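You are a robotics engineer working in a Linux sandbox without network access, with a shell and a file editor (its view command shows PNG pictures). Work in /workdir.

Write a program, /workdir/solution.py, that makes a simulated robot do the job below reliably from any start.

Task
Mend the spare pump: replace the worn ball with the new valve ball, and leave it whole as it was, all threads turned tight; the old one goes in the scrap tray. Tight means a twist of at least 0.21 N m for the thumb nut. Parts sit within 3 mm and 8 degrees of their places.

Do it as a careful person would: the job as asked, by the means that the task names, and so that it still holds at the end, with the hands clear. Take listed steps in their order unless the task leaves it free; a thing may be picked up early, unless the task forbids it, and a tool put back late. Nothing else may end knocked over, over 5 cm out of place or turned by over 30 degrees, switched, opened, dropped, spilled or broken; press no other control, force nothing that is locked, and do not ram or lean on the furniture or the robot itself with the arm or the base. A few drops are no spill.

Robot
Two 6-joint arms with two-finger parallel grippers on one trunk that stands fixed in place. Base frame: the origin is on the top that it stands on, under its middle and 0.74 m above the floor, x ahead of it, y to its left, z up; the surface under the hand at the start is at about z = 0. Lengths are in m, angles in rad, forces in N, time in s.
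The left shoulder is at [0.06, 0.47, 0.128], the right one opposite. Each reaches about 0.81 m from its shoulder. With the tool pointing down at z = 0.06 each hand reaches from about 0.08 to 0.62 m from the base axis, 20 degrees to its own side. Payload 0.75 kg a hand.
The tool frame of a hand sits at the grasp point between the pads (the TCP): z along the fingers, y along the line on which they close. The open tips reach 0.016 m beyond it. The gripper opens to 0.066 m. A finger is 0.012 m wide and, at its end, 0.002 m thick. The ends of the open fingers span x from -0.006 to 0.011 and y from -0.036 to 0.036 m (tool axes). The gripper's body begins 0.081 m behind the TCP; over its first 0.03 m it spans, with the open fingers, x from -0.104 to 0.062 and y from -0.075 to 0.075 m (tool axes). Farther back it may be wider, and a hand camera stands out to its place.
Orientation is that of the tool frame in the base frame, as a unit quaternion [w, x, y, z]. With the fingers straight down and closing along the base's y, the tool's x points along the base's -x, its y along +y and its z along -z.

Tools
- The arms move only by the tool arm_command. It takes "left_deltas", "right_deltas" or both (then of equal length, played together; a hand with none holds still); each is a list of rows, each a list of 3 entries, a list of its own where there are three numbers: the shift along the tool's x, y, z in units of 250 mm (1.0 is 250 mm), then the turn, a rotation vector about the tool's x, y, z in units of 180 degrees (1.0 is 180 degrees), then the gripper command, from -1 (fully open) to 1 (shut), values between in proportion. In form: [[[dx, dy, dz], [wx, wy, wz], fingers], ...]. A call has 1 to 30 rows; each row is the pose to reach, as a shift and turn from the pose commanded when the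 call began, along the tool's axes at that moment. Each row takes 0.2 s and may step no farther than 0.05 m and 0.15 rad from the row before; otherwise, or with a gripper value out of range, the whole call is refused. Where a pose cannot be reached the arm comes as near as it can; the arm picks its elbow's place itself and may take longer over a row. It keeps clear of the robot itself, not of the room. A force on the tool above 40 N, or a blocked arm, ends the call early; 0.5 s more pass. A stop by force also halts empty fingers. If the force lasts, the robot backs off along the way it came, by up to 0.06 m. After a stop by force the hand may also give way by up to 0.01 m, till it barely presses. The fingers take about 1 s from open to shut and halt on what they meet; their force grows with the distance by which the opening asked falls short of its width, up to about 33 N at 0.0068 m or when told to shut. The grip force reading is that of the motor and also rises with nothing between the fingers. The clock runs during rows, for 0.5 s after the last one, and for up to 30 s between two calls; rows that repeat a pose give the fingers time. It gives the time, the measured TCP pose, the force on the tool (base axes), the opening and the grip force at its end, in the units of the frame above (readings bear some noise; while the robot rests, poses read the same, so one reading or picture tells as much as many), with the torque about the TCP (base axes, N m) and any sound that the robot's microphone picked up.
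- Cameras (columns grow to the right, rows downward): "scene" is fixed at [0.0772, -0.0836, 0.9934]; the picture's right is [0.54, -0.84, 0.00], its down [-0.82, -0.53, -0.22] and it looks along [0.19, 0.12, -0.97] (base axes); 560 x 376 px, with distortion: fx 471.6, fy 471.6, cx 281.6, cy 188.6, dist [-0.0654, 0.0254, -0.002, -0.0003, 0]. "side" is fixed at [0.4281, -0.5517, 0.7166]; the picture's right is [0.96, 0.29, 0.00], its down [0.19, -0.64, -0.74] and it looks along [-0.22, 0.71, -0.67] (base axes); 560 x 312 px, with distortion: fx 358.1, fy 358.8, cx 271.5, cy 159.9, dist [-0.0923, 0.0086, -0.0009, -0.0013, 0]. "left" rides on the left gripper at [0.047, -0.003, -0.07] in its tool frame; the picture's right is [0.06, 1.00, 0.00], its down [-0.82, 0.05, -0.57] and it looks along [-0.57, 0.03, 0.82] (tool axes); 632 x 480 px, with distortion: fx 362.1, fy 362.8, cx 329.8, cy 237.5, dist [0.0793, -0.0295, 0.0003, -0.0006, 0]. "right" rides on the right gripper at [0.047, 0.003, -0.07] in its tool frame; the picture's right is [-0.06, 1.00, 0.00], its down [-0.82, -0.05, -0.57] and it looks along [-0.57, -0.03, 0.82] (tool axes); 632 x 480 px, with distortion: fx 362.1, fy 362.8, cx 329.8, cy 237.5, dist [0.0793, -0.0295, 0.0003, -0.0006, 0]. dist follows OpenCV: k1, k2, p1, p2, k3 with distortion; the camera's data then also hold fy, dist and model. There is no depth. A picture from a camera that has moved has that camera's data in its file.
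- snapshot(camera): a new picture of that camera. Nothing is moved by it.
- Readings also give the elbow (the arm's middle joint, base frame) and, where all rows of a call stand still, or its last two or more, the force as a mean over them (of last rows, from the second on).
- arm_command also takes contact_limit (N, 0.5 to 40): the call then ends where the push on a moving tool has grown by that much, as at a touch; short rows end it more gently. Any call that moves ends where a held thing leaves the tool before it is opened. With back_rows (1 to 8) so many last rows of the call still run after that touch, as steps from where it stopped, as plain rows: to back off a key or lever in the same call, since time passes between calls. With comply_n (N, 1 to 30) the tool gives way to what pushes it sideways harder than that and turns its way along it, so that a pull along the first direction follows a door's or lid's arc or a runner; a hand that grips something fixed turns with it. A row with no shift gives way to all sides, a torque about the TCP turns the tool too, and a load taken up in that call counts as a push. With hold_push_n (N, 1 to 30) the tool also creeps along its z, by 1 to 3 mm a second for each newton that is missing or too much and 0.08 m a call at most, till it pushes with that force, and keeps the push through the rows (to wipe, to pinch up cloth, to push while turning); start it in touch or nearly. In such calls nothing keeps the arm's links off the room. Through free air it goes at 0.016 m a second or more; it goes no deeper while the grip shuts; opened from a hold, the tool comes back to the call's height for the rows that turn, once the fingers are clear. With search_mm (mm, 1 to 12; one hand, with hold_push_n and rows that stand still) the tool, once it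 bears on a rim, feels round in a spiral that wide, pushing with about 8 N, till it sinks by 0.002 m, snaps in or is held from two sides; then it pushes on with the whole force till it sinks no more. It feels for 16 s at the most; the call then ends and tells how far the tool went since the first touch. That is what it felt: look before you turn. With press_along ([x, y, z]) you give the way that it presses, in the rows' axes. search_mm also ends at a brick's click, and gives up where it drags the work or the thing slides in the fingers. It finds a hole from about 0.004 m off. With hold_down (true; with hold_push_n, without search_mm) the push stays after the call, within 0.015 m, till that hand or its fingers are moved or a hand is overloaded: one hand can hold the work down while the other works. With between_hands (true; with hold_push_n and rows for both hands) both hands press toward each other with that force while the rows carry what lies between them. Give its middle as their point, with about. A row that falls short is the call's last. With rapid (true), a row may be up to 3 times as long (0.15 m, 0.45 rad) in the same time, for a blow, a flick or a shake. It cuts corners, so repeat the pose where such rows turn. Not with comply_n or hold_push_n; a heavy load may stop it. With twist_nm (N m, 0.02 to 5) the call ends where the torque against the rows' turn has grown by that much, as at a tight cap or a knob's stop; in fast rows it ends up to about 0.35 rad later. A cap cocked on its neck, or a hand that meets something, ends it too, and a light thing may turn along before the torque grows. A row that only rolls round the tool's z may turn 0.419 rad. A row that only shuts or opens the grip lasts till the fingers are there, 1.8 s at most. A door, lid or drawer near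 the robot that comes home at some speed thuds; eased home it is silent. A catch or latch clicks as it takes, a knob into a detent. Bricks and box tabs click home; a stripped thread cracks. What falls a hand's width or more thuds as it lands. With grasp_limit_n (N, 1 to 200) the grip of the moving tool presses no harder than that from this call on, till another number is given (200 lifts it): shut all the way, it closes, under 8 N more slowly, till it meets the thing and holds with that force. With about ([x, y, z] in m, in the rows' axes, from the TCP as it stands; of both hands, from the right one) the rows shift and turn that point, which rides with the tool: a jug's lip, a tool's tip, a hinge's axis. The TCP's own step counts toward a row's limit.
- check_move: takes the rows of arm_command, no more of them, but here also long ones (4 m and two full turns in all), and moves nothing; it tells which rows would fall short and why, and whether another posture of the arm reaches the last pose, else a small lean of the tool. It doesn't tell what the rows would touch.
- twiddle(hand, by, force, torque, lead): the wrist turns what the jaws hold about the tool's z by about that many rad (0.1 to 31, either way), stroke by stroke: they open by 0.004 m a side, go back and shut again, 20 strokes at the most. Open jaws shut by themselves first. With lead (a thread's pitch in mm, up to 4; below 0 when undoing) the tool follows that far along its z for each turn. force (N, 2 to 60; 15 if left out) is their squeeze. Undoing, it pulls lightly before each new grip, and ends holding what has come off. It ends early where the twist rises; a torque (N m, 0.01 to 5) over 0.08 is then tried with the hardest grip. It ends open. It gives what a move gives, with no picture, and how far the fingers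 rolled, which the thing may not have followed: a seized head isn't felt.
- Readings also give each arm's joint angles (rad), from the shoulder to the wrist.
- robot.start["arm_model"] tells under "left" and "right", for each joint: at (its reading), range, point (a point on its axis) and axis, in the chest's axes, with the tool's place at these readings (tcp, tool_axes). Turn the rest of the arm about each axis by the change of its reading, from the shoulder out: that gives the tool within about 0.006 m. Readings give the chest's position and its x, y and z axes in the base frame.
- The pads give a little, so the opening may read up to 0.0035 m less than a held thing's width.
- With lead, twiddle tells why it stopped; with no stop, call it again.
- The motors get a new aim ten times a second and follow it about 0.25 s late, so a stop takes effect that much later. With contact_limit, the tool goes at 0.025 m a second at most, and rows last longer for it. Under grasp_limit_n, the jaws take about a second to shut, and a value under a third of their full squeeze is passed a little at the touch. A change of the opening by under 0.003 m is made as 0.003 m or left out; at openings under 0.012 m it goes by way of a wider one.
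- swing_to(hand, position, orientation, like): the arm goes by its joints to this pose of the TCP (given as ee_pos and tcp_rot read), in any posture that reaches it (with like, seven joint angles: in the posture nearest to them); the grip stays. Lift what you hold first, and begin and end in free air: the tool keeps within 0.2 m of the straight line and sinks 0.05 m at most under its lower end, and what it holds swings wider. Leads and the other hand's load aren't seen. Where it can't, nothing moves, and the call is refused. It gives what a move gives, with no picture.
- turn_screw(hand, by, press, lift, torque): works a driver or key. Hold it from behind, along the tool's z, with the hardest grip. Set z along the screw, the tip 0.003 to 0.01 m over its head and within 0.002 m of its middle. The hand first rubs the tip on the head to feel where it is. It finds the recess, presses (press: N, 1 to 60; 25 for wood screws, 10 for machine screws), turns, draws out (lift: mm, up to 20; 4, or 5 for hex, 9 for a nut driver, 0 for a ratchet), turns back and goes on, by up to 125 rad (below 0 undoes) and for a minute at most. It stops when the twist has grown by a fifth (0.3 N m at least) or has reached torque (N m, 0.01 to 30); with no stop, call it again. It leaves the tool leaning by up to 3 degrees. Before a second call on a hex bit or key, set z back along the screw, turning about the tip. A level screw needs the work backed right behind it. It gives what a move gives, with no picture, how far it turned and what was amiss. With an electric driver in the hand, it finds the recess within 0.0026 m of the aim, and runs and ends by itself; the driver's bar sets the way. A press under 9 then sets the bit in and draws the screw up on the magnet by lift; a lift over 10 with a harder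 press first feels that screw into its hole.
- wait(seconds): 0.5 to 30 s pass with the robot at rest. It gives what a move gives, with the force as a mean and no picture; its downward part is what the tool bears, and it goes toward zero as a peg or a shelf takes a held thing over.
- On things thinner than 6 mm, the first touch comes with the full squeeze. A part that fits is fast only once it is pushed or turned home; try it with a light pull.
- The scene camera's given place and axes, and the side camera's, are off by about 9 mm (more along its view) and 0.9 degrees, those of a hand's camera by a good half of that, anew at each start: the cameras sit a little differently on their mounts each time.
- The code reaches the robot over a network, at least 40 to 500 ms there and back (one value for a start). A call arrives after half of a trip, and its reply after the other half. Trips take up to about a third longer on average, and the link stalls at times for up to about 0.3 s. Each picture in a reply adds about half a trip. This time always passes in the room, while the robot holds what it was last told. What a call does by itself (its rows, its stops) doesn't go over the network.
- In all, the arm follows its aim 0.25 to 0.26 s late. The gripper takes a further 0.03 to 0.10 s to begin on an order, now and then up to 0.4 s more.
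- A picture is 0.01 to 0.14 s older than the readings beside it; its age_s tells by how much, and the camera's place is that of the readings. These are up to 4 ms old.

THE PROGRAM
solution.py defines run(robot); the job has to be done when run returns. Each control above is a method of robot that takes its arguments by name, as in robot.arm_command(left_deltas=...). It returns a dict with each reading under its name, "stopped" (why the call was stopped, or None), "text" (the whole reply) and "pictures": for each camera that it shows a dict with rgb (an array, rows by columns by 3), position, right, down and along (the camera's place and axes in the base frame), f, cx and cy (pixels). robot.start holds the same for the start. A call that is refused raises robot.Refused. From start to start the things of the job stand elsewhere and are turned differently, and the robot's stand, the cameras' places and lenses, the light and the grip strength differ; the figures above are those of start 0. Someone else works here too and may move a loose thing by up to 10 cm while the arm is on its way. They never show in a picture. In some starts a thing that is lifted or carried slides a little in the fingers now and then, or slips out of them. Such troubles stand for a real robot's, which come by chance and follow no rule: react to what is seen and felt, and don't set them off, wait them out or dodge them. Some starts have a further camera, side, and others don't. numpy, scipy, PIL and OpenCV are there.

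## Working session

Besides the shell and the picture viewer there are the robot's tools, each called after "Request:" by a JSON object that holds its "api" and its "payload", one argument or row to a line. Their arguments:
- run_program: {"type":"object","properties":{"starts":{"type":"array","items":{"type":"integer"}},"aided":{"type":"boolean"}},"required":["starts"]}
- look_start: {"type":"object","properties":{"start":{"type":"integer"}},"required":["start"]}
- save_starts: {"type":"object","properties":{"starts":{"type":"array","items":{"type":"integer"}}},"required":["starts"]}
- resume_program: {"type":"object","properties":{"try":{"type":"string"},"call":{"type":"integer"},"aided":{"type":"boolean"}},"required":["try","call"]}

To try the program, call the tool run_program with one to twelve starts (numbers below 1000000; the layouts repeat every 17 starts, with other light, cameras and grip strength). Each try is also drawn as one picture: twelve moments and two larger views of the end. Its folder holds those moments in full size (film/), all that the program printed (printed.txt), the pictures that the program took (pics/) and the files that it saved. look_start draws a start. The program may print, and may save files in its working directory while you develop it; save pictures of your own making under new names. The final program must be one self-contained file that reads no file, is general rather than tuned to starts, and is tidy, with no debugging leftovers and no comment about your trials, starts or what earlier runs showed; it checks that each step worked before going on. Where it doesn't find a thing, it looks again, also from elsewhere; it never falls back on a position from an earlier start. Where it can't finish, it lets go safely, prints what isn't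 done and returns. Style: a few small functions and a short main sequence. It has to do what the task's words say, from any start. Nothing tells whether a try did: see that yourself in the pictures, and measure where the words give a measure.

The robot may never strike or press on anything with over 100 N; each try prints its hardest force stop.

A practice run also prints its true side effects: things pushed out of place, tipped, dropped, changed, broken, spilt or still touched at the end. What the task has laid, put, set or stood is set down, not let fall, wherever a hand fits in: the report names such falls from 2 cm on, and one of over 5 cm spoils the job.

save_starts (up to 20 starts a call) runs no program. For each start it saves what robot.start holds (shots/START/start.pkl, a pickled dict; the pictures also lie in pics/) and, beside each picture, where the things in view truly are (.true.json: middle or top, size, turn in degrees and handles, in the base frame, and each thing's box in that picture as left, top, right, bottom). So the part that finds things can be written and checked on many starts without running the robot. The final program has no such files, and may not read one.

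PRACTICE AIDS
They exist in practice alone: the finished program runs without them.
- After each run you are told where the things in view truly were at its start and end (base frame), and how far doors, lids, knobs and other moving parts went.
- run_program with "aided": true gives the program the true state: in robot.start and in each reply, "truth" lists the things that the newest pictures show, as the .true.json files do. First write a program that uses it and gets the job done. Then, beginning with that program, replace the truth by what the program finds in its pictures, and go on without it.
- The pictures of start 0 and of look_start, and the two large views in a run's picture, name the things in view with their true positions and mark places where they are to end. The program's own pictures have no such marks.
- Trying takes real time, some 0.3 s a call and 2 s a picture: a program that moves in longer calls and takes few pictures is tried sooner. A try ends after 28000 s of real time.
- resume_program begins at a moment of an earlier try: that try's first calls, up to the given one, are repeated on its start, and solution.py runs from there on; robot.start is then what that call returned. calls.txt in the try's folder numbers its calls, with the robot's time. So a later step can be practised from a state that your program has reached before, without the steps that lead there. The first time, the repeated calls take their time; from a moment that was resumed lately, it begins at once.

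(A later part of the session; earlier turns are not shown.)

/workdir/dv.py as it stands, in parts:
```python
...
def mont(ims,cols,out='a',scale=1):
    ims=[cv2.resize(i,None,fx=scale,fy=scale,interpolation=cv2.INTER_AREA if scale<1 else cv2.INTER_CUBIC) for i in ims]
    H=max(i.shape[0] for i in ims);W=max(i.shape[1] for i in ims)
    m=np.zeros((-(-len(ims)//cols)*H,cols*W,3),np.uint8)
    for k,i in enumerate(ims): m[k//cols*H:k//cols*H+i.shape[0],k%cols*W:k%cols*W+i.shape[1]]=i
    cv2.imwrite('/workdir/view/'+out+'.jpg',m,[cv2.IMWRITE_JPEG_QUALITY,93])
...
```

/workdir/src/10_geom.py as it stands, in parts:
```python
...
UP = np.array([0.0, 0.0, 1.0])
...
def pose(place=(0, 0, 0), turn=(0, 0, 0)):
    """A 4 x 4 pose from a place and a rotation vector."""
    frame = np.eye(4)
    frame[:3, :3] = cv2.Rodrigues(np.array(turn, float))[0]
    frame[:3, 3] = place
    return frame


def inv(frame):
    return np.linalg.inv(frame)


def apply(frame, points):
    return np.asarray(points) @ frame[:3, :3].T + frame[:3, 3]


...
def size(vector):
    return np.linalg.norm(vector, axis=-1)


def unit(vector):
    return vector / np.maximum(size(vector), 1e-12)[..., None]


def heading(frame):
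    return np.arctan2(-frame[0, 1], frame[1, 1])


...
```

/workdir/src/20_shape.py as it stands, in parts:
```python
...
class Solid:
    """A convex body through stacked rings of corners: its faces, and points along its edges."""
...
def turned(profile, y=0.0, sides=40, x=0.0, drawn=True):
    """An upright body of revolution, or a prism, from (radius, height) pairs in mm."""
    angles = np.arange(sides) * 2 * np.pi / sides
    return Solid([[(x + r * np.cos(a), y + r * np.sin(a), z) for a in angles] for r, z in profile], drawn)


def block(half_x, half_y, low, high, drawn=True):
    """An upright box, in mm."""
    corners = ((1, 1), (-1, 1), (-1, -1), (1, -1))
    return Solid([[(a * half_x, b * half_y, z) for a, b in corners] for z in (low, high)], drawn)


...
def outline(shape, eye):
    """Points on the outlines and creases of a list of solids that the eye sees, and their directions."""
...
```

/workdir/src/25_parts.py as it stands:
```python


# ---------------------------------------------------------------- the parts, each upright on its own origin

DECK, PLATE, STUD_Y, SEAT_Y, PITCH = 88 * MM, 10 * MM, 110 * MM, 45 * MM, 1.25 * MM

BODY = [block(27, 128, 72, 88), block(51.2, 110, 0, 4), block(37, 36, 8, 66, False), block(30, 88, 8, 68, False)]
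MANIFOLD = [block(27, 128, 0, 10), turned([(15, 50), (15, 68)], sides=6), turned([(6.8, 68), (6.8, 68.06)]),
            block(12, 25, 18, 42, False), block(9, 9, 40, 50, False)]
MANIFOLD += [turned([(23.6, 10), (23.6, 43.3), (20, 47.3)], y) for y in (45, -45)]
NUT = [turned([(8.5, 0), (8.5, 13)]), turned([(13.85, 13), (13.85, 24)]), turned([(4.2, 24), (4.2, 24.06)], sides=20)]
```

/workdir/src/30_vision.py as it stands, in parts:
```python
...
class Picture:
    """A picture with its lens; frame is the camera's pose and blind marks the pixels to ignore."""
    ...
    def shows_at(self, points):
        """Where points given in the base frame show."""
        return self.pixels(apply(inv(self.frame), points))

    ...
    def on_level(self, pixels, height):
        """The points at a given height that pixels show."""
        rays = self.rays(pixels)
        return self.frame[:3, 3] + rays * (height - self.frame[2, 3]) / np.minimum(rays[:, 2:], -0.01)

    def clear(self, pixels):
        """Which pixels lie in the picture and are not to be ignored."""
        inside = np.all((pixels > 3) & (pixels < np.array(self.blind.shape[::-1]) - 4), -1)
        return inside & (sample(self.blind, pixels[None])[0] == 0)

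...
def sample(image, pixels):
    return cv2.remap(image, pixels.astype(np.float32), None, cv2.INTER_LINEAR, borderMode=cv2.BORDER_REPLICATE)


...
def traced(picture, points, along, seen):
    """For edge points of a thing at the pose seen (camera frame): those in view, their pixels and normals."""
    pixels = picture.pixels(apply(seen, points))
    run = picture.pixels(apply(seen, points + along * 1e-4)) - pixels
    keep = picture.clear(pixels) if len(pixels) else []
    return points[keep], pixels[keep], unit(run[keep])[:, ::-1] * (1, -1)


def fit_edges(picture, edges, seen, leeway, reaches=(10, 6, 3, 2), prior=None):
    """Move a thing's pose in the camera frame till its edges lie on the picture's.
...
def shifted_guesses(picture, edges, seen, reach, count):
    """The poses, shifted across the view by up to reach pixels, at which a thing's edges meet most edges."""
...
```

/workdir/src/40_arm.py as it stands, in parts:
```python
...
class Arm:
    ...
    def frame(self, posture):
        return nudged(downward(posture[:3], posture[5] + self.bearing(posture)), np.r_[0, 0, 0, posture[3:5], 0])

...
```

Request:
{"api": "run_program", "payload": {
  "starts": [1,4,5,7,8,9,10,11,12,13,14,15],
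  "aided": true
}}

```text
start 1: the program ran to its end; ended at 20 s after 14 calls; force stops 0; side effects: none; picture: runs/007_start1/film.png
truly, at the start (base frame, m): valve ball middle [0.384, -0.111, 0.011], turned 86.0 degrees; manifold middle [0.285, -0.04, 0.122], turned -90.0 degrees; thumb nut middle [0.285, 0.07, 0.11], turned -90.0 degrees; thumb nut middle [0.285, -0.15, 0.11], turned -90.0 degrees; pump scrap top [0.372, 0.185, 0.004], turned -109.0 degrees; ball rest middle [0.365, -0.29, 0.006], turned -90.0 degrees; scrap tray middle [0.372, 0.185, 0.015], turned -109.0 degrees; leaflet middle [0.595, -0.002, 0.133], turned -83.0 degrees
truly, at the end (base frame, m): valve ball middle [0.384, -0.111, 0.011], turned 86.0 degrees; manifold middle [0.285, -0.04, 0.122], turned -90.0 degrees; thumb nut middle [0.285, 0.07, 0.11], turned -90.0 degrees; thumb nut middle [0.285, -0.15, 0.11], turned -90.0 degrees; pump scrap top [0.372, 0.185, 0.004], turned -109.0 degrees; ball rest middle [0.365, -0.29, 0.006], turned -90.0 degrees; leaflet middle [0.595, -0.002, 0.133], turned -83.0 degrees; scrap tray middle [0.372, 0.185, 0.015], turned -109.0 degrees; sealed lacquer tin middle [0.655, 0.49, 0.039], turned -45.0 degrees
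/workdir/runs/007_start1 True
#2 0.9761904761904762
#4 0.9615384615384616
#7 left [ 1.7  3.2 -0.6]mm [ 3.99  0.39 -1.06]deg [0.88 0.24 0.2 ] lag [-0.7  1.7  3.2]mm [-0.23 -0.11 -0.34]deg
#9 left [ 0.9  3.8 -1.7]mm [ 4.11  0.77 -1.98]deg [0.89 0.35 0.26] lag [ 0.2 -0.5  1.2]mm [ 0.21 -0.04  0.06]deg
#12 right [ 1.3 -1.9 -1.2]mm [-2.34  0.32 -2.47]deg [0.87 0.17 0.19] lag [-2.7 -4.7  1.9]mm [ 0.23  0.23 -0.11]deg
#14 right [-0.4 -2.9 -1.4]mm [-2.07  0.3  -2.07]deg [0.9  0.3  0.25] lag [-0.7  0.8  6.4]mm [ 0.54 -0.39 -0.3 ]deg
wall 27 cpu 2 00:15:01

start 4: the program ran to its end; ended at 21 s after 14 calls; force stops 0; side effects: none; picture: runs/007_start4/film.png
truly, at the start (base frame, m): valve ball middle [0.393, 0.041, 0.011], turned 95.0 degrees; manifold middle [0.235, 0.01, 0.122], turned -90.0 degrees; thumb nut middle [0.235, 0.12, 0.11], turned -90.0 degrees; thumb nut middle [0.235, -0.1, 0.11], turned -90.0 degrees; pump scrap top [0.293, 0.223, 0.004], turned -62.0 degrees; scrap tray middle [0.293, 0.223, 0.015], turned -62.0 degrees; ball rest middle [0.315, -0.24, 0.006], turned -90.0 degrees; leaflet middle [0.536, 0.063, 0.133], turned -90.0 degrees
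truly, at the end (base frame, m): valve ball middle [0.393, 0.041, 0.011], turned 95.0 degrees; manifold middle [0.235, 0.01, 0.122], turned -90.0 degrees; thumb nut middle [0.235, 0.12, 0.11], turned -90.0 degrees; thumb nut middle [0.235, -0.1, 0.11], turned -90.0 degrees; pump scrap top [0.293, 0.223, 0.004], turned -62.0 degrees; ball rest middle [0.315, -0.24, 0.006], turned -90.0 degrees; scrap tray middle [0.293, 0.223, 0.015], turned -62.0 degrees; leaflet middle [0.536, 0.063, 0.133], turned -90.0 degrees; sealed spares carton middle [0.595, 0.375, 0.015], turned -84.0 degrees; sealed lacquer tin middle [0.605, 0.54, 0.039], turned -45.0 degrees
/workdir/runs/007_start4 True
#2 1.0
#4 0.9523809523809523
#7 left [ 3.7 -9.   0.8]mm [-1.58 -1.95  2.9 ]deg [0.93 0.47 0.44] lag [1.7 4.2 2. ]mm [-0.   -0.34 -0.11]deg
#9 left [ 2.  -7.9  0.1]mm [-1.64 -2.6   3.07]deg [0.91 0.33 0.36] lag [-1.1 -1.1  4.9]mm [-0.54 -0.49  0.03]deg
#12 right [-4.  -1.2  1.6]mm [ 2.42  1.45 -1.89]deg [0.88 0.37 0.27] lag [ 0.5 -3.   3.8]mm [ 0.46 -0.46 -0.11]deg
#14 right [-5.8 -2.8  1.1]mm [ 2.41  1.49 -2.16]deg [0.91 0.27 0.26] lag [ 0.7 -0.6  7.6]mm [ 0.64 -0.32 -0.77]deg
wall 27 cpu 2 00:15:54

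start 5: the program ran to its end; ended at 21 s after 14 calls; force stops 0; side effects: none; picture: runs/007_start5/film.png
truly, at the start (base frame, m): valve ball middle [0.137, -0.198, 0.011], turned -30.0 degrees; manifold middle [0.185, 0.06, 0.122], turned -90.0 degrees; thumb nut middle [0.185, 0.17, 0.11], turned -90.0 degrees; thumb nut middle [0.185, -0.05, 0.11], turned -90.0 degrees; pump scrap top [0.313, 0.113, 0.004], turned 19.0 degrees; scrap tray middle [0.313, 0.113, 0.015], turned 19.0 degrees; ball rest middle [0.265, -0.19, 0.006], turned -90.0 degrees; leaflet middle [0.517, 0.079, 0.133], turned -94.0 degrees; sealed spares carton middle [0.545, -0.305, 0.015], turned -94.0 degrees
truly, at the end (base frame, m): valve ball middle [0.137, -0.198, 0.011], turned -30.0 degrees; manifold middle [0.185, 0.06, 0.122], turned -90.0 degrees; thumb nut middle [0.185, 0.17, 0.11], turned -90.0 degrees; thumb nut middle [0.185, -0.05, 0.11], turned -90.0 degrees; pump scrap top [0.313, 0.113, 0.004], turned 19.0 degrees; ball rest middle [0.265, -0.19, 0.006], turned -90.0 degrees; scrap tray middle [0.313, 0.113, 0.015], turned 19.0 degrees; leaflet middle [0.517, 0.079, 0.133], turned -94.0 degrees; sealed spares carton middle [0.545, 0.425, 0.015], turned -84.0 degrees; sealed lacquer tin middle [0.555, 0.59, 0.039], turned -45.0 degrees
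/workdir/runs/007_start5 True
#2 0.9844961240310077
#4 0.9568965517241379
#7 left [ 3.1 -0.3  0.5]mm [ 2.   -0.05  2.34]deg [0.88 0.19 0.19] lag [-0.5  5.4  1.2]mm [-0.   -0.11 -0.23]deg
#9 left [1.8 0.5 0. ]mm [ 1.77 -0.44  1.92]deg [0.88 0.32 0.34] lag [-0.1  0.3  6.4]mm [-0.8  -0.81  0.33]deg
#12 right [-5.  -0.8  2.4]mm [ 2.3   1.13 -1.82]deg [0.82 0.23 0.17] lag [ 0.5 -3.4  1.9]mm [ 0.46 -0.23  0.23]deg
#14 right [-6.5 -2.1  1.6]mm [ 2.82  0.98 -2.02]deg [0.88 0.25 0.22] lag [ 0.6 -0.9  7.2]mm [ 0.75 -0.56 -0.51]deg
wall 29 cpu 2 00:15:32

start 7: the program ran to its end; ended at 25 s after 14 calls; force stops 0; side effects: none; picture: runs/007_start7/film.png
truly, at the start (base frame, m): valve ball middle [0.472, -0.304, 0.011], turned -47.0 degrees; manifold middle [0.285, -0.04, 0.122], turned -90.0 degrees; thumb nut middle [0.285, 0.07, 0.11], turned -90.0 degrees; thumb nut middle [0.285, -0.15, 0.11], turned -90.0 degrees; pump scrap top [0.282, 0.188, 0.004], turned -118.0 degrees; scrap tray middle [0.282, 0.188, 0.015], turned -118.0 degrees; ball rest middle [0.365, -0.29, 0.006], turned -90.0 degrees; leaflet middle [0.575, -0.008, 0.133], turned -96.0 degrees
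truly, at the end (base frame, m): valve ball middle [0.472, -0.304, 0.011], turned -47.0 degrees; manifold middle [0.285, -0.04, 0.122], turned -90.0 degrees; thumb nut middle [0.285, 0.07, 0.11], turned -90.0 degrees; thumb nut middle [0.285, -0.15, 0.11], turned -90.0 degrees; pump scrap top [0.282, 0.188, 0.004], turned -118.0 degrees; ball rest middle [0.365, -0.29, 0.006], turned -90.0 degrees; leaflet middle [0.575, -0.008, 0.133], turned -96.0 degrees; scrap tray middle [0.282, 0.188, 0.015], turned -118.0 degrees; sealed lacquer tin middle [0.655, 0.49, 0.039], turned -45.0 degrees
/workdir/runs/007_start7 True
#2 1.0
#4 0.983739837398374
#7 left [ 0.8  0.9 -0.3]mm [ 0.36  0.58 -2.12]deg [0.89 0.21 0.35] lag [-2.6  4.2  3.3]mm [-0.46 -0.34 -0.23]deg
#9 left [-1.4  2.  -0.8]mm [ 0.2   0.48 -2.33]deg [0.89 0.25 0.27] lag [-0.3 -0.4  4.7]mm [-0.49 -0.34  0.21]deg
#12 right [4.  8.9 0.8]mm [ 1.13 -2.38  1.5 ]deg [0.86 0.36 0.35] lag [-0.9 -4.4  1.2]mm [-0.23  0.11  0.11]deg
#14 right [1.8 7.2 0.3]mm [ 1.46 -2.02  1.54]deg [0.83 0.34 0.2 ] lag [-0.2  0.1  5. ]mm [ 0.55 -0.33 -0.34]deg
wall 30 cpu 2 00:15:31

start 8: the program ran to its end; ended at 21 s after 14 calls; force stops 0; side effects: none; picture: runs/007_start8/film.png
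truly, at the start (base frame, m): valve ball middle [0.36, 0.009, 0.011], turned -64.0 degrees; manifold middle [0.235, 0.01, 0.122], turned -90.0 degrees; thumb nut middle [0.235, 0.12, 0.11], turned -90.0 degrees; thumb nut middle [0.235, -0.1, 0.11], turned -90.0 degrees; pump scrap top [0.271, 0.222, 0.004], turned 19.0 degrees; scrap tray middle [0.271, 0.222, 0.015], turned 19.0 degrees; ball rest middle [0.315, -0.24, 0.006], turned -90.0 degrees; leaflet middle [0.541, -0.01, 0.133], turned -79.0 degrees
truly, at the end (base frame, m): valve ball middle [0.36, 0.009, 0.011], turned -64.0 degrees; manifold middle [0.235, 0.01, 0.122], turned -90.0 degrees; thumb nut middle [0.235, 0.12, 0.11], turned -90.0 degrees; thumb nut middle [0.235, -0.1, 0.11], turned -90.0 degrees; pump scrap top [0.271, 0.222, 0.004], turned 19.0 degrees; ball rest middle [0.315, -0.24, 0.006], turned -90.0 degrees; scrap tray middle [0.271, 0.222, 0.015], turned 19.0 degrees; leaflet middle [0.541, -0.01, 0.133], turned -79.0 degrees; sealed spares carton middle [0.595, 0.375, 0.015], turned -84.0 degrees; sealed lacquer tin middle [0.605, 0.54, 0.039], turned -45.0 degrees
/workdir/runs/007_start8 True
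#2 0.96
#4 0.9461538461538461
#7 left [-4.2  3.2  2.1]mm [-1.82  1.15 -1.33]deg [0.89 0.3  0.25] lag [-1.2  2.9  1.3]mm [-0.   -0.23  0.11]deg
#9 left [-4.9  4.   1.5]mm [-2.09  0.84 -1.04]deg [0.87 0.33 0.28] lag [1.1 0.1 6.4]mm [-0.42 -0.62  0.51]deg
#12 right [1.6 0.4 1.2]mm [-0.73  0.01 -0.65]deg [0.9  0.26 0.22] lag [-1.1 -4.5  3.2]mm [ 0.46 -0.23 -0.  ]deg
#14 right [ 0.4 -0.2  0.3]mm [-0.76 -0.22 -0.25]deg [0.9  0.31 0.24] lag [0.1 0.5 6.2]mm [ 0.73 -0.35 -0.1 ]deg
wall 29 cpu 2 00:15:07

start 9: the program ran to its end; ended at 19 s after 14 calls; force stops 0; side effects: none; picture: runs/007_start9/film.png
truly, at the start (base frame, m): valve ball middle [0.326, -0.143, 0.011], turned -38.0 degrees; manifold middle [0.185, 0.06, 0.122], turned -90.0 degrees; thumb nut middle [0.185, 0.17, 0.11], turned -90.0 degrees; thumb nut middle [0.185, -0.05, 0.11], turned -90.0 degrees; pump scrap top [0.325, 0.072, 0.004], turned -65.0 degrees; ball rest middle [0.265, -0.19, 0.006], turned -90.0 degrees; scrap tray middle [0.325, 0.072, 0.015], turned -65.0 degrees; leaflet middle [0.515, 0.088, 0.133], turned -89.0 degrees; sealed spares carton middle [0.545, 0.425, 0.015], turned -84.0 degrees
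truly, at the end (base frame, m): valve ball middle [0.326, -0.143, 0.011], turned -38.0 degrees; manifold middle [0.185, 0.06, 0.122], turned -90.0 degrees; thumb nut middle [0.185, 0.17, 0.11], turned -90.0 degrees; thumb nut middle [0.185, -0.05, 0.11], turned -90.0 degrees; pump scrap top [0.325, 0.072, 0.004], turned -65.0 degrees; ball rest middle [0.265, -0.19, 0.006], turned -90.0 degrees; scrap tray middle [0.325, 0.072, 0.015], turned -65.0 degrees; leaflet middle [0.515, 0.088, 0.133], turned -89.0 degrees; sealed spares carton middle [0.545, 0.425, 0.015], turned -84.0 degrees; sealed lacquer tin middle [0.555, 0.59, 0.039], turned -45.0 degrees
/workdir/runs/007_start9 True
#2 0.9850746268656716
#4 0.9426229508196722
#7 left [ 0.1 14.5  1. ]mm [ 1.72  0.79 -2.49]deg [0.35 0.4  0.19] lag [-1.3  5.3  0.2]mm [-0.   -0.23 -0.34]deg
#9 left [ 1.6  9.6 -0.6]mm [ 4.87  1.24 -6.87]deg [0.89 0.22 0.23] lag [1.5 0.8 5.6]mm [-0.52 -0.66  0.62]deg
#12 right [-5.1 -1.3  6.4]mm [3.67 0.91 1.24]deg [0.84 0.31 0.31] lag [-0.7 -5.9  3.5]mm [ 0.46 -0.34  0.23]deg
#14 right [-5.9 -1.7  5.5]mm [3.94 0.98 0.59]deg [0.91 0.32 0.27] lag [ 0.4 -0.1  8.1]mm [ 0.93 -0.58 -0.42]deg
wall 28 cpu 2 00:15:28

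start 10: the program ran to its end; ended at 21 s after 14 calls; force stops 0; side effects: none; picture: runs/007_start10/film.png
truly, at the start (base frame, m): valve ball middle [0.447, -0.164, 0.011], turned 161.0 degrees; manifold middle [0.285, -0.04, 0.122], turned -90.0 degrees; thumb nut middle [0.285, 0.07, 0.11], turned -90.0 degrees; thumb nut middle [0.285, -0.15, 0.11], turned -90.0 degrees; pump scrap top [0.392, 0.197, 0.004], turned -147.0 degrees; ball rest middle [0.365, -0.29, 0.006], turned -90.0 degrees; scrap tray middle [0.392, 0.197, 0.015], turned -147.0 degrees; leaflet middle [0.6, -0.042, 0.133], turned -87.0 degrees
truly, at the end (base frame, m): valve ball middle [0.447, -0.164, 0.011], turned 161.0 degrees; manifold middle [0.285, -0.04, 0.122], turned -90.0 degrees; thumb nut middle [0.285, 0.07, 0.11], turned -90.0 degrees; thumb nut middle [0.285, -0.15, 0.11], turned -90.0 degrees; pump scrap top [0.392, 0.197, 0.004], turned -147.0 degrees; ball rest middle [0.365, -0.29, 0.006], turned -90.0 degrees; leaflet middle [0.6, -0.042, 0.133], turned -87.0 degrees; scrap tray middle [0.392, 0.197, 0.015], turned -147.0 degrees; sealed lacquer tin middle [0.655, 0.49, 0.039], turned -45.0 degrees
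/workdir/runs/007_start10 True
#2 0.9769230769230769
#4 0.9609375
#7 left [ 0.2 -2.4  1.8]mm [-1.54 -0.49 -1.41]deg [0.93 0.36 0.42] lag [0.2 4.5 3.6]mm [-0.57 -0.23 -0.34]deg
#9 left [-0.5 -2.   1.6]mm [-1.47 -0.68 -1.22]deg [0.91 0.32 0.29] lag [0.4 0.6 6.9]mm [-0.88 -0.51  0.18]deg
#12 right [-2.4 -0.8  2.3]mm [2.16 0.95 0.81]deg [0.91 0.33 0.26] lag [-2.4 -4.7  3.4]mm [0.23 0.   0.  ]deg
#14 right [-3.7 -1.8  1.9]mm [2.37 0.8  0.5 ]deg [0.91 0.24 0.24] lag [-0.2  0.5  6.2]mm [ 0.57 -0.27 -0.45]deg
wall 27 cpu 2 00:15:56

start 11: the program ran to its end; ended at 20 s after 14 calls; force stops 0; side effects: none; picture: runs/007_start11/film.png
truly, at the start (base frame, m): valve ball middle [0.175, -0.164, 0.011], turned -114.0 degrees; manifold middle [0.285, -0.04, 0.122], turned -90.0 degrees; thumb nut middle [0.285, 0.07, 0.11], turned -90.0 degrees; thumb nut middle [0.285, -0.15, 0.11], turned -90.0 degrees; pump scrap top [0.322, 0.16, 0.004], turned -2.0 degrees; ball rest middle [0.365, -0.29, 0.006], turned -90.0 degrees; leaflet middle [0.566, -0.029, 0.133], turned -71.0 degrees; scrap tray middle [0.322, 0.16, 0.015], turned -2.0 degrees
truly, at the end (base frame, m): valve ball middle [0.175, -0.164, 0.011], turned -114.0 degrees; manifold middle [0.285, -0.04, 0.122], turned -90.0 degrees; thumb nut middle [0.285, 0.07, 0.11], turned -90.0 degrees; thumb nut middle [0.285, -0.15, 0.11], turned -90.0 degrees; pump scrap top [0.322, 0.16, 0.004], turned -2.0 degrees; ball rest middle [0.365, -0.29, 0.006], turned -90.0 degrees; leaflet middle [0.566, -0.029, 0.133], turned -71.0 degrees; scrap tray middle [0.322, 0.16, 0.015], turned -2.0 degrees; sealed lacquer tin middle [0.655, 0.49, 0.039], turned -45.0 degrees; sealed spares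 carton middle [0.645, 0.325, 0.015], turned -84.0 degrees
/workdir/runs/007_start11 True
#2 0.9689922480620154
#4 0.96
#7 left [-3.9  4.7  3. ]mm [-0.66  1.92  1.52]deg [0.85 0.31 0.24] lag [ 3.4  3.4 -3.3]mm [ 0.69 -0.34 -0.23]deg
#9 left [-4.7  5.2  2.1]mm [-0.93  1.79  1.34]deg [0.89 0.31 0.25] lag [ 3.3  1.1 -6.3]mm [1.04 0.05 0.65]deg
#12 right [2.4 2.8 0.8]mm [-0.11 -0.7   1.65]deg [0.87 0.33 0.4 ] lag [-1.7 -6.4  2.7]mm [-0.   -0.11 -0.11]deg
#14 right [1.1 1.6 0.7]mm [ 0.08 -0.63  1.78]deg [0.87 0.35 0.28] lag [-0.4 -0.2  6.6]mm [ 0.34 -0.47 -0.51]deg
wall 26 cpu 2 00:15:04

start 12: the program ran to its end; ended at 20 s after 14 calls; force stops 0; side effects: none; picture: runs/007_start12/film.png
truly, at the start (base frame, m): valve ball middle [0.29, -0.055, 0.011], turned 47.0 degrees; manifold middle [0.185, -0.04, 0.122], turned -90.0 degrees; thumb nut middle [0.185, 0.07, 0.11], turned -90.0 degrees; thumb nut middle [0.185, -0.15, 0.11], turned -90.0 degrees; pump scrap top [0.299, 0.252, 0.004], turned -81.0 degrees; leaflet middle [0.472, -0.097, 0.133], turned -96.0 degrees; scrap tray middle [0.299, 0.252, 0.015], turned -81.0 degrees; ball rest middle [0.265, -0.29, 0.006], turned -90.0 degrees
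truly, at the end (base frame, m): valve ball middle [0.29, -0.055, 0.011], turned 47.0 degrees; manifold middle [0.185, -0.04, 0.122], turned -90.0 degrees; thumb nut middle [0.185, 0.07, 0.11], turned -90.0 degrees; thumb nut middle [0.185, -0.15, 0.11], turned -90.0 degrees; pump scrap top [0.299, 0.252, 0.004], turned -81.0 degrees; ball rest middle [0.265, -0.29, 0.006], turned -90.0 degrees; leaflet middle [0.472, -0.097, 0.133], turned -96.0 degrees; scrap tray middle [0.299, 0.252, 0.015], turned -81.0 degrees; sealed lacquer tin middle [0.555, 0.49, 0.039], turned -45.0 degrees; sealed spares carton middle [0.545, 0.325, 0.015], turned -84.0 degrees
/workdir/runs/007_start12 True
#2 0.968
#4 0.9663865546218487
#7 left [-1.3 -4.3  2.5]mm [-2.89 -0.09 -0.23]deg [0.92 0.28 0.41] lag [-1.   3.7  4.8]mm [-0.34 -0.23  0.11]deg
#9 left [-3.4 -3.1  1.4]mm [-2.9  -0.38  0.15]deg [0.9  0.38 0.32] lag [ 0.3 -0.   8. ]mm [-0.74 -0.62  0.52]deg
#12 right [-2.2  2.7  2.4]mm [ 2.14 -0.1  -1.11]deg [0.84 0.28 0.35] lag [-0.4 -6.2  1.5]mm [0.11 0.11 0.11]deg
#14 right [-3.3  1.7  1.9]mm [ 2.4  -0.02 -1.29]deg [0.9  0.35 0.3 ] lag [ 0.2 -0.7  6.9]mm [ 1.17 -0.48 -0.46]deg
wall 27 cpu 2 00:15:53

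start 13: the program ran to its end; ended at 18 s after 14 calls; force stops 0; side effects: none; picture: runs/007_start13/film.png
truly, at the start (base frame, m): valve ball middle [0.09, -0.025, 0.011], turned 23.0 degrees; manifold middle [0.235, 0.06, 0.122], turned -90.0 degrees; thumb nut middle [0.235, 0.17, 0.11], turned -90.0 degrees; thumb nut middle [0.235, -0.05, 0.11], turned -90.0 degrees; pump scrap top [0.304, 0.279, 0.004], turned 7.0 degrees; scrap tray middle [0.304, 0.279, 0.015], turned 7.0 degrees; leaflet middle [0.503, 0.088, 0.133], turned -85.0 degrees; ball rest middle [0.315, -0.19, 0.006], turned -90.0 degrees; painted swatch middle [0.615, -0.46, 0.009], turned -120.0 degrees
truly, at the end (base frame, m): valve ball middle [0.09, -0.025, 0.011], turned 23.0 degrees; manifold middle [0.235, 0.06, 0.122], turned -90.0 degrees; thumb nut middle [0.235, 0.17, 0.11], turned -90.0 degrees; thumb nut middle [0.235, -0.05, 0.11], turned -90.0 degrees; pump scrap top [0.304, 0.279, 0.004], turned 7.0 degrees; ball rest middle [0.315, -0.19, 0.006], turned -90.0 degrees; scrap tray middle [0.304, 0.279, 0.015], turned 7.0 degrees; leaflet middle [0.503, 0.088, 0.133], turned -85.0 degrees; sealed spares carton middle [0.595, 0.425, 0.015], turned -84.0 degrees; sealed lacquer tin middle [0.605, 0.59, 0.039], turned -45.0 degrees
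/workdir/runs/007_start13 True
#2 0.9743589743589743
#4 0.9307692307692308
#7 left [ 1.2 -0.4 -0.5]mm [ 1.27 -0.11 -1.05]deg [0.86 0.25 0.19] lag [-2.3  7.1  0.8]mm [ 0.34  0.11 -0.11]deg
#9 left [ 1.2  0.1 -1.1]mm [ 1.51 -0.28 -1.1 ]deg [0.88 0.38 0.24] lag [-0.1 -0.9  6.6]mm [-0.45 -0.6   0.3 ]deg
#12 right [0.9 3.3 0. ]mm [ 0.69 -1.02 -1.93]deg [0.9  0.27 0.29] lag [ 0.1 -2.2 -2.8]mm [-0.8  -0.46  0.23]deg
#14 right [ 1.2  3.2 -0. ]mm [ 1.1  -1.15 -2.02]deg [0.9  0.35 0.32] lag [ 0.4 -0.2 -1.7]mm [-0.56 -0.42 -0.06]deg
wall 25 cpu 2 00:15:54

start 14: the program ran to its end; ended at 21 s after 14 calls; force stops 0; side effects: none; picture: runs/007_start14/film.png
truly, at the start (base frame, m): valve ball middle [0.298, -0.094, 0.011], turned 169.0 degrees; manifold middle [0.185, -0.04, 0.122], turned -90.0 degrees; thumb nut middle [0.185, 0.07, 0.11], turned -90.0 degrees; thumb nut middle [0.185, -0.15, 0.11], turned -90.0 degrees; pump scrap top [0.166, 0.222, 0.004], turned 177.0 degrees; leaflet middle [0.495, -0.077, 0.133], turned -93.0 degrees; scrap tray middle [0.166, 0.222, 0.015], turned 177.0 degrees; ball rest middle [0.265, -0.29, 0.006], turned -90.0 degrees
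truly, at the end (base frame, m): valve ball middle [0.298, -0.094, 0.011], turned 169.0 degrees; manifold middle [0.185, -0.04, 0.122], turned -90.0 degrees; thumb nut middle [0.185, 0.07, 0.11], turned -90.0 degrees; thumb nut middle [0.185, -0.15, 0.11], turned -90.0 degrees; pump scrap top [0.166, 0.222, 0.004], turned 177.0 degrees; ball rest middle [0.265, -0.29, 0.006], turned -90.0 degrees; leaflet middle [0.495, -0.077, 0.133], turned -93.0 degrees; scrap tray middle [0.166, 0.222, 0.015], turned 177.0 degrees; sealed lacquer tin middle [0.555, 0.49, 0.039], turned -45.0 degrees; sealed spares carton middle [0.545, 0.325, 0.015], turned -84.0 degrees
/workdir/runs/007_start14 True
#2 0.976
#4 0.984375
#7 left [ 1.  -1.9 -1.9]mm [0.12 0.38 2.62]deg [0.92 0.35 0.31] lag [0.5 2.9 2.7]mm [-0.23 -0.34  0.  ]deg
#9 left [-1.6 -0.3 -2.4]mm [-0.09  0.02  2.58]deg [0.89 0.3  0.32] lag [ 0.3 -1.1  7.2]mm [-0.83 -0.54  0.09]deg
#12 right [2.  6.3 0.4]mm [ 1.31 -0.4  -2.45]deg [0.9  0.37 0.3 ] lag [ 1.5 -4.6  1.9]mm [ 0.11  0.   -0.  ]deg
#14 right [0.1 4.7 0.3]mm [ 1.26 -0.96 -2.58]deg [0.9  0.36 0.3 ] lag [-0.7  0.3  5.4]mm [ 0.84 -0.31 -0.09]deg
wall 30 cpu 2 00:15:08

start 15: the program ran to its end; ended at 18 s after 14 calls; force stops 0; side effects: none; picture: runs/007_start15/film.png
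truly, at the start (base frame, m): valve ball middle [0.274, 0.118, 0.011], turned 132.0 degrees; manifold middle [0.135, 0.01, 0.122], turned -90.0 degrees; thumb nut middle [0.135, 0.12, 0.11], turned -90.0 degrees; thumb nut middle [0.135, -0.1, 0.11], turned -90.0 degrees; pump scrap top [0.084, 0.193, 0.004], turned -158.0 degrees; sealed spares carton middle [0.495, 0.375, 0.015], turned -84.0 degrees; leaflet middle [0.412, -0.002, 0.133], turned -80.0 degrees; sealed spares carton middle [0.495, -0.355, 0.015], turned -94.0 degrees; painted swatch middle [0.515, -0.51, 0.009], turned -120.0 degrees; scrap tray middle [0.084, 0.193, 0.015], turned -158.0 degrees; ball rest middle [0.215, -0.24, 0.006], turned -90.0 degrees; sealed lacquer tin middle [0.505, 0.54, 0.039], turned -45.0 degrees; sealed lacquer tin middle [0.505, -0.74, 0.039], turned -113.0 degrees
truly, at the end (base frame, m): valve ball middle [0.274, 0.118, 0.011], turned 132.0 degrees; manifold middle [0.135, 0.01, 0.122], turned -90.0 degrees; thumb nut middle [0.135, 0.12, 0.11], turned -90.0 degrees; thumb nut middle [0.135, -0.1, 0.11], turned -90.0 degrees; pump scrap top [0.084, 0.193, 0.004], turned -158.0 degrees; ball rest middle [0.215, -0.24, 0.006], turned -90.0 degrees; leaflet middle [0.412, -0.002, 0.133], turned -80.0 degrees; sealed spares carton middle [0.495, 0.375, 0.015], turned -84.0 degrees; scrap tray middle [0.084, 0.193, 0.015], turned -158.0 degrees; sealed lacquer tin middle [0.505, 0.54, 0.039], turned -45.0 degrees
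/workdir/runs/007_start15 True
#2 0.9253731343283582
#4 0.9747899159663865
#7 left [ 2.3 -2.3  0.8]mm [ 0.24 -0.44 -2.33]deg [0.88 0.22 0.4 ] lag [ 1.2  3.9 -1.9]mm [ 0.46 -0.46 -0.46]deg
#9 left [ 0.8 -1.5  0.6]mm [ 0.27 -0.66 -2.57]deg [0.88 0.29 0.32] lag [-0.2  0.6  3.7]mm [-0.15 -0.62  0.35]deg
#12 right [ 1.9 11.   2.8]mm [ 2.82 -0.15 -3.62]deg [0.4  0.29 0.27] lag [ 0.5 -8.2 -1.5]mm [-0.92 -0.46  0.23]deg
#14 right [-3.1  7.1  2. ]mm [ 4.53 -1.3  -0.24]deg [0.87 0.32 0.24] lag [0.8 0.2 2.1]mm [-0.37 -0.54 -0.29]deg
wall 26 cpu 2 00:15:29
```

```bash
cd /workdir; df -h . | tail -1; du -sh runs/*
```

```text
/dev/vda        252G  1.9G   80G   3% /
10M	runs/002_start0
29M	runs/003_start0
13M	runs/006_start0
17M	runs/007_start1
16M	runs/007_start10
16M	runs/007_start11
17M	runs/007_start12
17M	runs/007_start13
16M	runs/007_start14
17M	runs/007_start15
17M	runs/007_start4
16M	runs/007_start5
16M	runs/007_start7
17M	runs/007_start8
17M	runs/007_start9
```

```bash
cd /workdir && cat >> dv.py <<'E'
def load(run):
    f=open(f'/workdir/runs/{run}/rec.pkl','rb'); out=[]
    while True:
        try: out.append(pickle.load(f))
        except Exception: return out
def snaps(R,cam): return [(i,r[2]['pictures'][cam]) for i,r in enumerate(R) if i and r[0]=='snapshot' and cam in r[2]['pictures']]
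E
cat > t4.py <<'E'
from dv import *
ims=[]
for s in (1,4,5,7,8,9,10,11,12,13,14,15):
    R=load(f'007_start{s}'); pic=Picture(snaps(R,'scene')[0][1])
    X,Y=np.meshgrid(np.arange(0.72,-0.12,-.003),np.arange(0.75,-0.75,-.003),indexing='ij')
    px=pic.shows_at(np.dstack([X,Y,0*X])); ims.append(cv2.remap(pic.rgb,px.astype(np.float32),None,cv2.INTER_LINEAR)[...,::-1].astype(np.uint8))
mont(ims,3)
E
python3 t4.py
```

```text
(no output)
```

View /workdir/view/a.jpg

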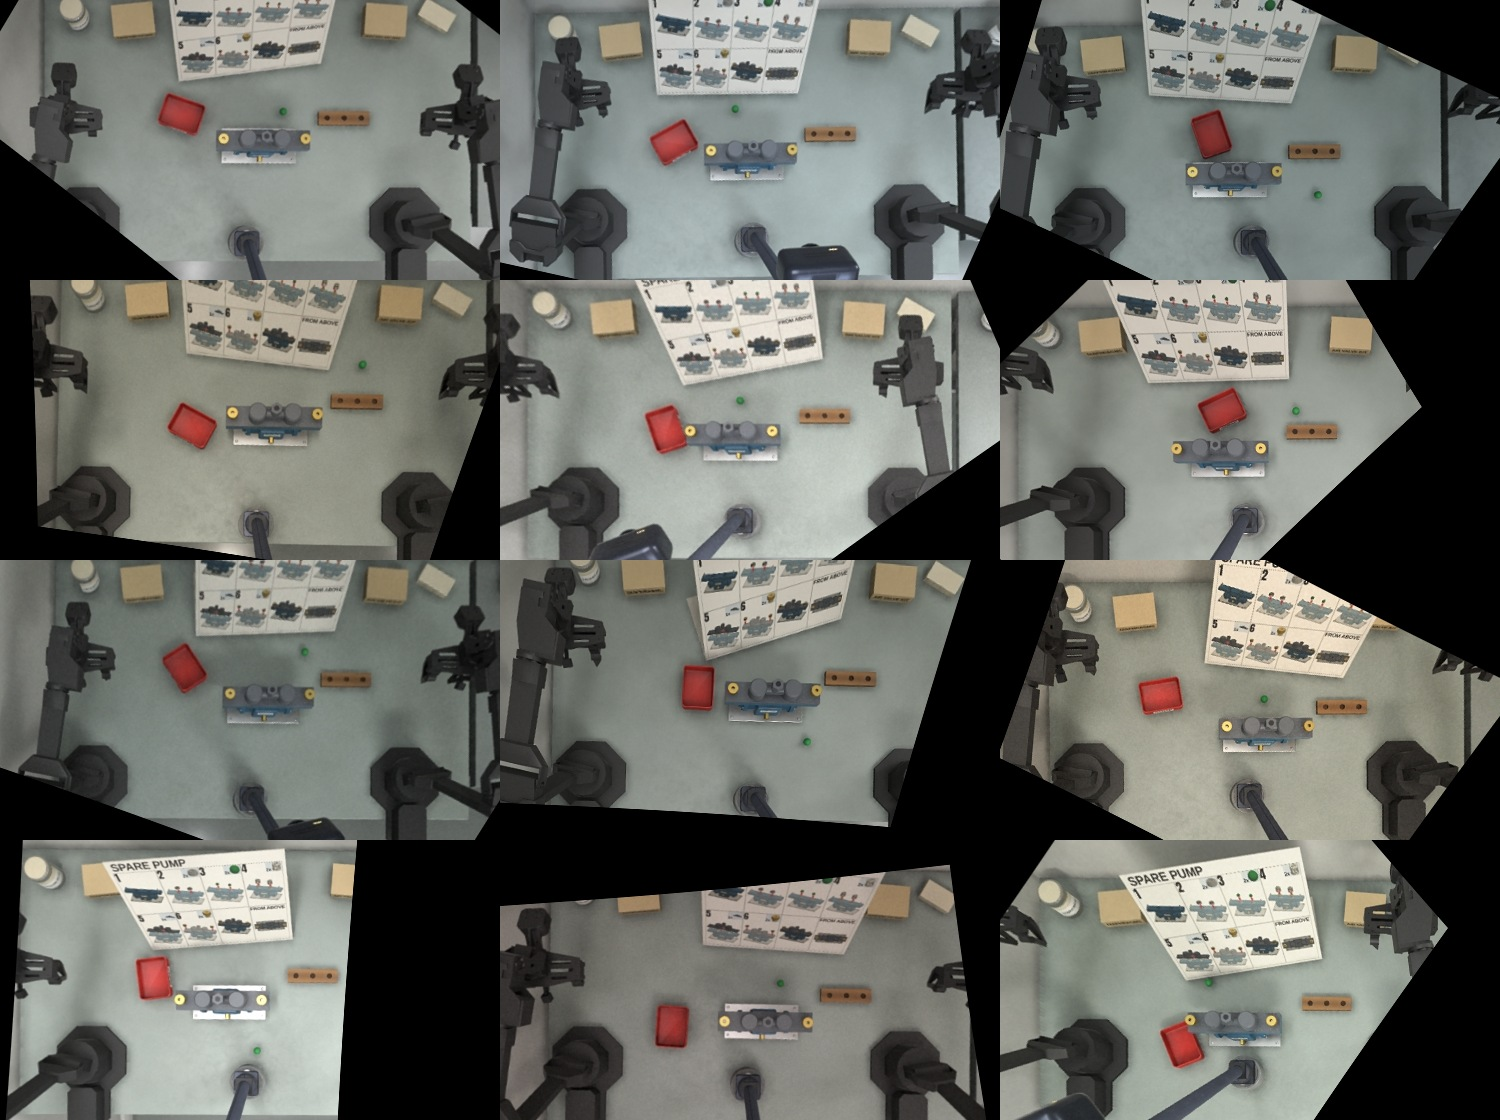

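```bash
cd /workdir && cat >> src/30_vision.py <<'E'


def locate(picture, shape, seen, leeway, enough=0.7):
    """A shape's pose in the camera frame, sought in ever wider circles round the expected one; or None."""
    def edges(eye):
        return outline(shape, eye)

    def rounds():
        yield [seen]
        yield shifted_guesses(picture, edges, seen, 70, 3)
        pivot = pose(apply(inv(seen), (0, 0, 0.1)))
        for turn in np.vstack([np.diag(leeway[3:]), -np.diag(leeway[3:])])[[2, 5, 0, 3, 1, 4]]:
            if size(turn) > 0.03:
                yield shifted_guesses(picture, edges, seen @ pivot @ pose(turn=1.4 * turn) @ inv(pivot), 70, 2)

    for guesses in rounds():
        fits = [fit_edges(picture, edges, guess, leeway, (14, 10, 6, 4, 3, 2), seen) for guess in guesses]
        found, share, information = max(fits, key=lambda fit: fit[1], default=(None, 0, None))
        DEBUG(picture, shape, found, share, information)  #D
        if share >= enough:
            return found
    return None


HUES = {"brass": ((0.02, 0.42), (0.58, 2.0)), "green": ((-4.0, -0.45), (0.3, 3.0)),
        "red": ((0.75, 4.0), (-0.4, 0.5)), "wood": ((0.26, 0.65), (0.2, 0.7))}


def coloured(picture, hue):
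    """The pixels whose red to green and green to blue ratios are those of a hue."""
    red, green, blue = np.moveaxis(np.log(cv2.GaussianBlur(picture.rgb, (0, 0), 0.8) + 4), 2, 0)
    (a, b), (c, d) = HUES[hue]
    return (red - green > a) & (red - green < b) & (green - blue > c) & (green - blue < d) & (picture.blind == 0)


def patches(picture, hue, height, least, most):
    """Patches of a hue that lie at a height and whose area is in a range (cm2), as (pose, area), largest first."""
    found = []
    for contour in cv2.findContours(coloured(picture, hue).astype(np.uint8), cv2.RETR_EXTERNAL, 1)[0]:
        rim = np.concatenate([contour + corner for corner in itertools.product((-0.5, 0.5), repeat=2)])
        points = picture.on_level(rim, height)[:, :2].astype(np.float32)
        area = cv2.contourArea(cv2.convexHull(points)) * 1e4
        middle, (width, length), angle = cv2.minAreaRect(points)
        if least < area < most:
            yaw = (angle + 90 * (width > length) + 90) % 180 - 90
            found.append((pose((*middle, 0), UP * np.radians(yaw)), area))
    return sorted(found, key=lambda patch: -patch[1])
E
cat >> src/25_parts.py <<'E'
TRAY = [block(45, 60, 0, 30)]
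REST = [block(20, 75, 0, 12)]
LEAFLET = [Solid([[(96, 210, 0), (-96, 210, 0), (-96, -210, 0), (96, -210, 0)],
                  [(46, 210, 265), (42, 210, 265), (42, -210, 265), (46, -210, 265)]], False)]
MAST = [turned([(55, 0), (55, 12), (40, 45)], sides=12), turned([(26, 0), (26, 800)], sides=12)]
ARM_FOOT = [turned([(105, 0), (105, 30), (70, 180)], sides=12)]
E
cat > src/50_scene.py <<'E'


# ---------------------------------------------------------------- the table

CELL = 0.005
GRID = np.dstack(np.meshgrid(np.arange(-0.06, 0.66, CELL), np.arange(-0.6, 0.6, CELL), 0, indexing="ij"))


def bare_table(picture):
    """For each grid cell, how far the bare table reaches round it."""
    pixels = picture.shows_at(GRID)
    tone = sample(cv2.GaussianBlur(picture.tone, (0, 0), 1), pixels)
    slope = np.hypot(*map(contrast, np.gradient(tone, axis=(0, 1))))
    even = (slope < max(0.018, 3 * np.median(slope))) & picture.clear(pixels.reshape(-1, 2)).reshape(slope.shape)
    _, labels, stats, _ = cv2.connectedComponentsWithStats(cv2.medianBlur(even.astype(np.uint8), 3), connectivity=4)
    table = labels == 1 + stats[1:, cv2.CC_STAT_AREA].argmax()
    return cv2.distanceTransform(np.pad(table, 1).astype(np.uint8), cv2.DIST_L2, 5)[1:-1, 1:-1] * CELL


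def find_leaflet(picture):
    """The pose at which the leaflet's border is brighter inside than outside."""
    rise = unit(np.array([0.138, 0, 0.265]))
    border = [((-0.096, y, 0), rise) for y in np.linspace(-0.19, 0.19, 14)]
    border += [((-0.096, 0.21 * side, 0) + rise * up, (0, -side, 0))
               for side in (1, -1) for up in np.linspace(0.02, 0.2, 6)]
    points, inward = np.moveaxis(np.array(border), 1, 0)
    places = GRID[70::2, 60:-60:2].reshape(-1, 1, 3)
    grey = picture.tone.mean(2)
    best = []
    for yaw in np.radians(np.arange(-45, 46, 2)):
        inner, outer = (sample(grey, picture.shows_at(places + apply(pose(turn=UP * yaw), points + inward * step)))
                        for step in (0.007, -0.011))
        score = (inner - outer).clip(-0.05, 0.08).mean(1)
        best.append((score.max(), pose(places[score.argmax(), 0], UP * yaw)))
    return max(best, key=lambda entry: entry[0])[1]


def find_pump(picture):
    """The whole pump's pose from its two brass nuts, or None."""
    nuts = [frame[:3, 3] for frame, _ in patches(picture, "brass", DECK + 0.03, 4, 14)]
    pairs = [(abs(size(a - b) - 2 * STUD_Y), a, b) for a in nuts for b in nuts if a[1] > b[1]]
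    miss, a, b = min(pairs, key=lambda pair: pair[0], default=(1, None, None))
    return pose((a + b) / 2, UP * np.arctan2(b[0] - a[0], a[1] - b[1])) if miss < 0.02 else None
E
python3 - <<'E'
s=open('src/30_vision.py').read()
s=s.replace('''        inside = np.all((pixels > 3) & (pixels < np.array(self.blind.shape[::-1]) - 4), -1)
        return inside & (sample(self.blind, pixels[None])[0] == 0)''','''        inner = pixels.clip(3, np.array(self.blind.shape[::-1]) - 4)
        column, row = np.moveaxis(np.round(inner).astype(int), -1, 0)
        return np.all(inner == pixels, -1) & (self.blind[row, column] == 0)''').replace("keep = picture.clear(pixels) if len(pixels) else []","keep = picture.clear(pixels)")
open('src/30_vision.py','w').write(s)
s=open('src/50_scene.py').read()
s=s.replace("picture.clear(pixels.reshape(-1, 2)).reshape(slope.shape)","picture.clear(pixels)")
open('src/50_scene.py','w').write(s)
E
echo "def DEBUG(*a): pass" >> dv.py
cat > t4.py <<'E'
from dv import *
ims=[]
def e(F,t): return f"{((F[:2,3]-t['centre'][:2])*1000).round()} {(np.degrees(heading(F))-t['yaw'])%180-90:.0f}"
for s in (1,4,5,7,8,9,10,11,12,13,14,15):
    R=load(f'007_start{s}'); i,d=snaps(R,'scene')[0]; pic=Picture(d); T={t['name']:t for t in R[i][2]['truth']}
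    t=time.time(); room=bare_table(pic); L=find_leaflet(pic)
    print(s,'pump',e(find_pump(pic),T['manifold']),'leaf',e(L,T['leaflet']),*[(n,[(e(F,T[n]),round(a,1)) for F,a in patches(pic,h,z,lo,hi)]) for n,h,z,lo,hi in (('scrap tray','red',.02,30,200),('valve ball','green',.011,1,12),('ball rest','wood',.01,20,120))],round(time.time()-t,1))
    im=sample(pic.rgb,pic.shows_at(GRID))[...,::-1].astype(np.uint8); im[room>0,0]=255; ims.append(im[::-1,::-1])
mont(ims,4,scale=1.3)
E
python3 t4.py
```

```text
Traceback (most recent call last):
  File "/workdir/t4.py", line 7, in <module>
    print(s,'pump',e(find_pump(pic),T['manifold']),'leaf',e(L,T['leaflet']),*[(n,[(e(F,T[n]),round(a,1)) for F,a in patches(pic,h,z,lo,hi)]) for n,h,z,lo,hi in (('scrap tray','red',.02,30,200),('valve ball','green',.011,1,12),('ball rest','wood',.01,20,120))],round(time.time()-t,1))
                   ~^^^^^^^^^^^^^^^^^^^^^^^^^^^^^^
  File "/workdir/t4.py", line 3, in e
    def e(F,t): return f"{((F[:2,3]-t['centre'][:2])*1000).round()} {(np.degrees(heading(F))-t['yaw'])%180-90:.0f}"
                            ~^^^^^^
TypeError: 'NoneType' object is not subscriptable
```

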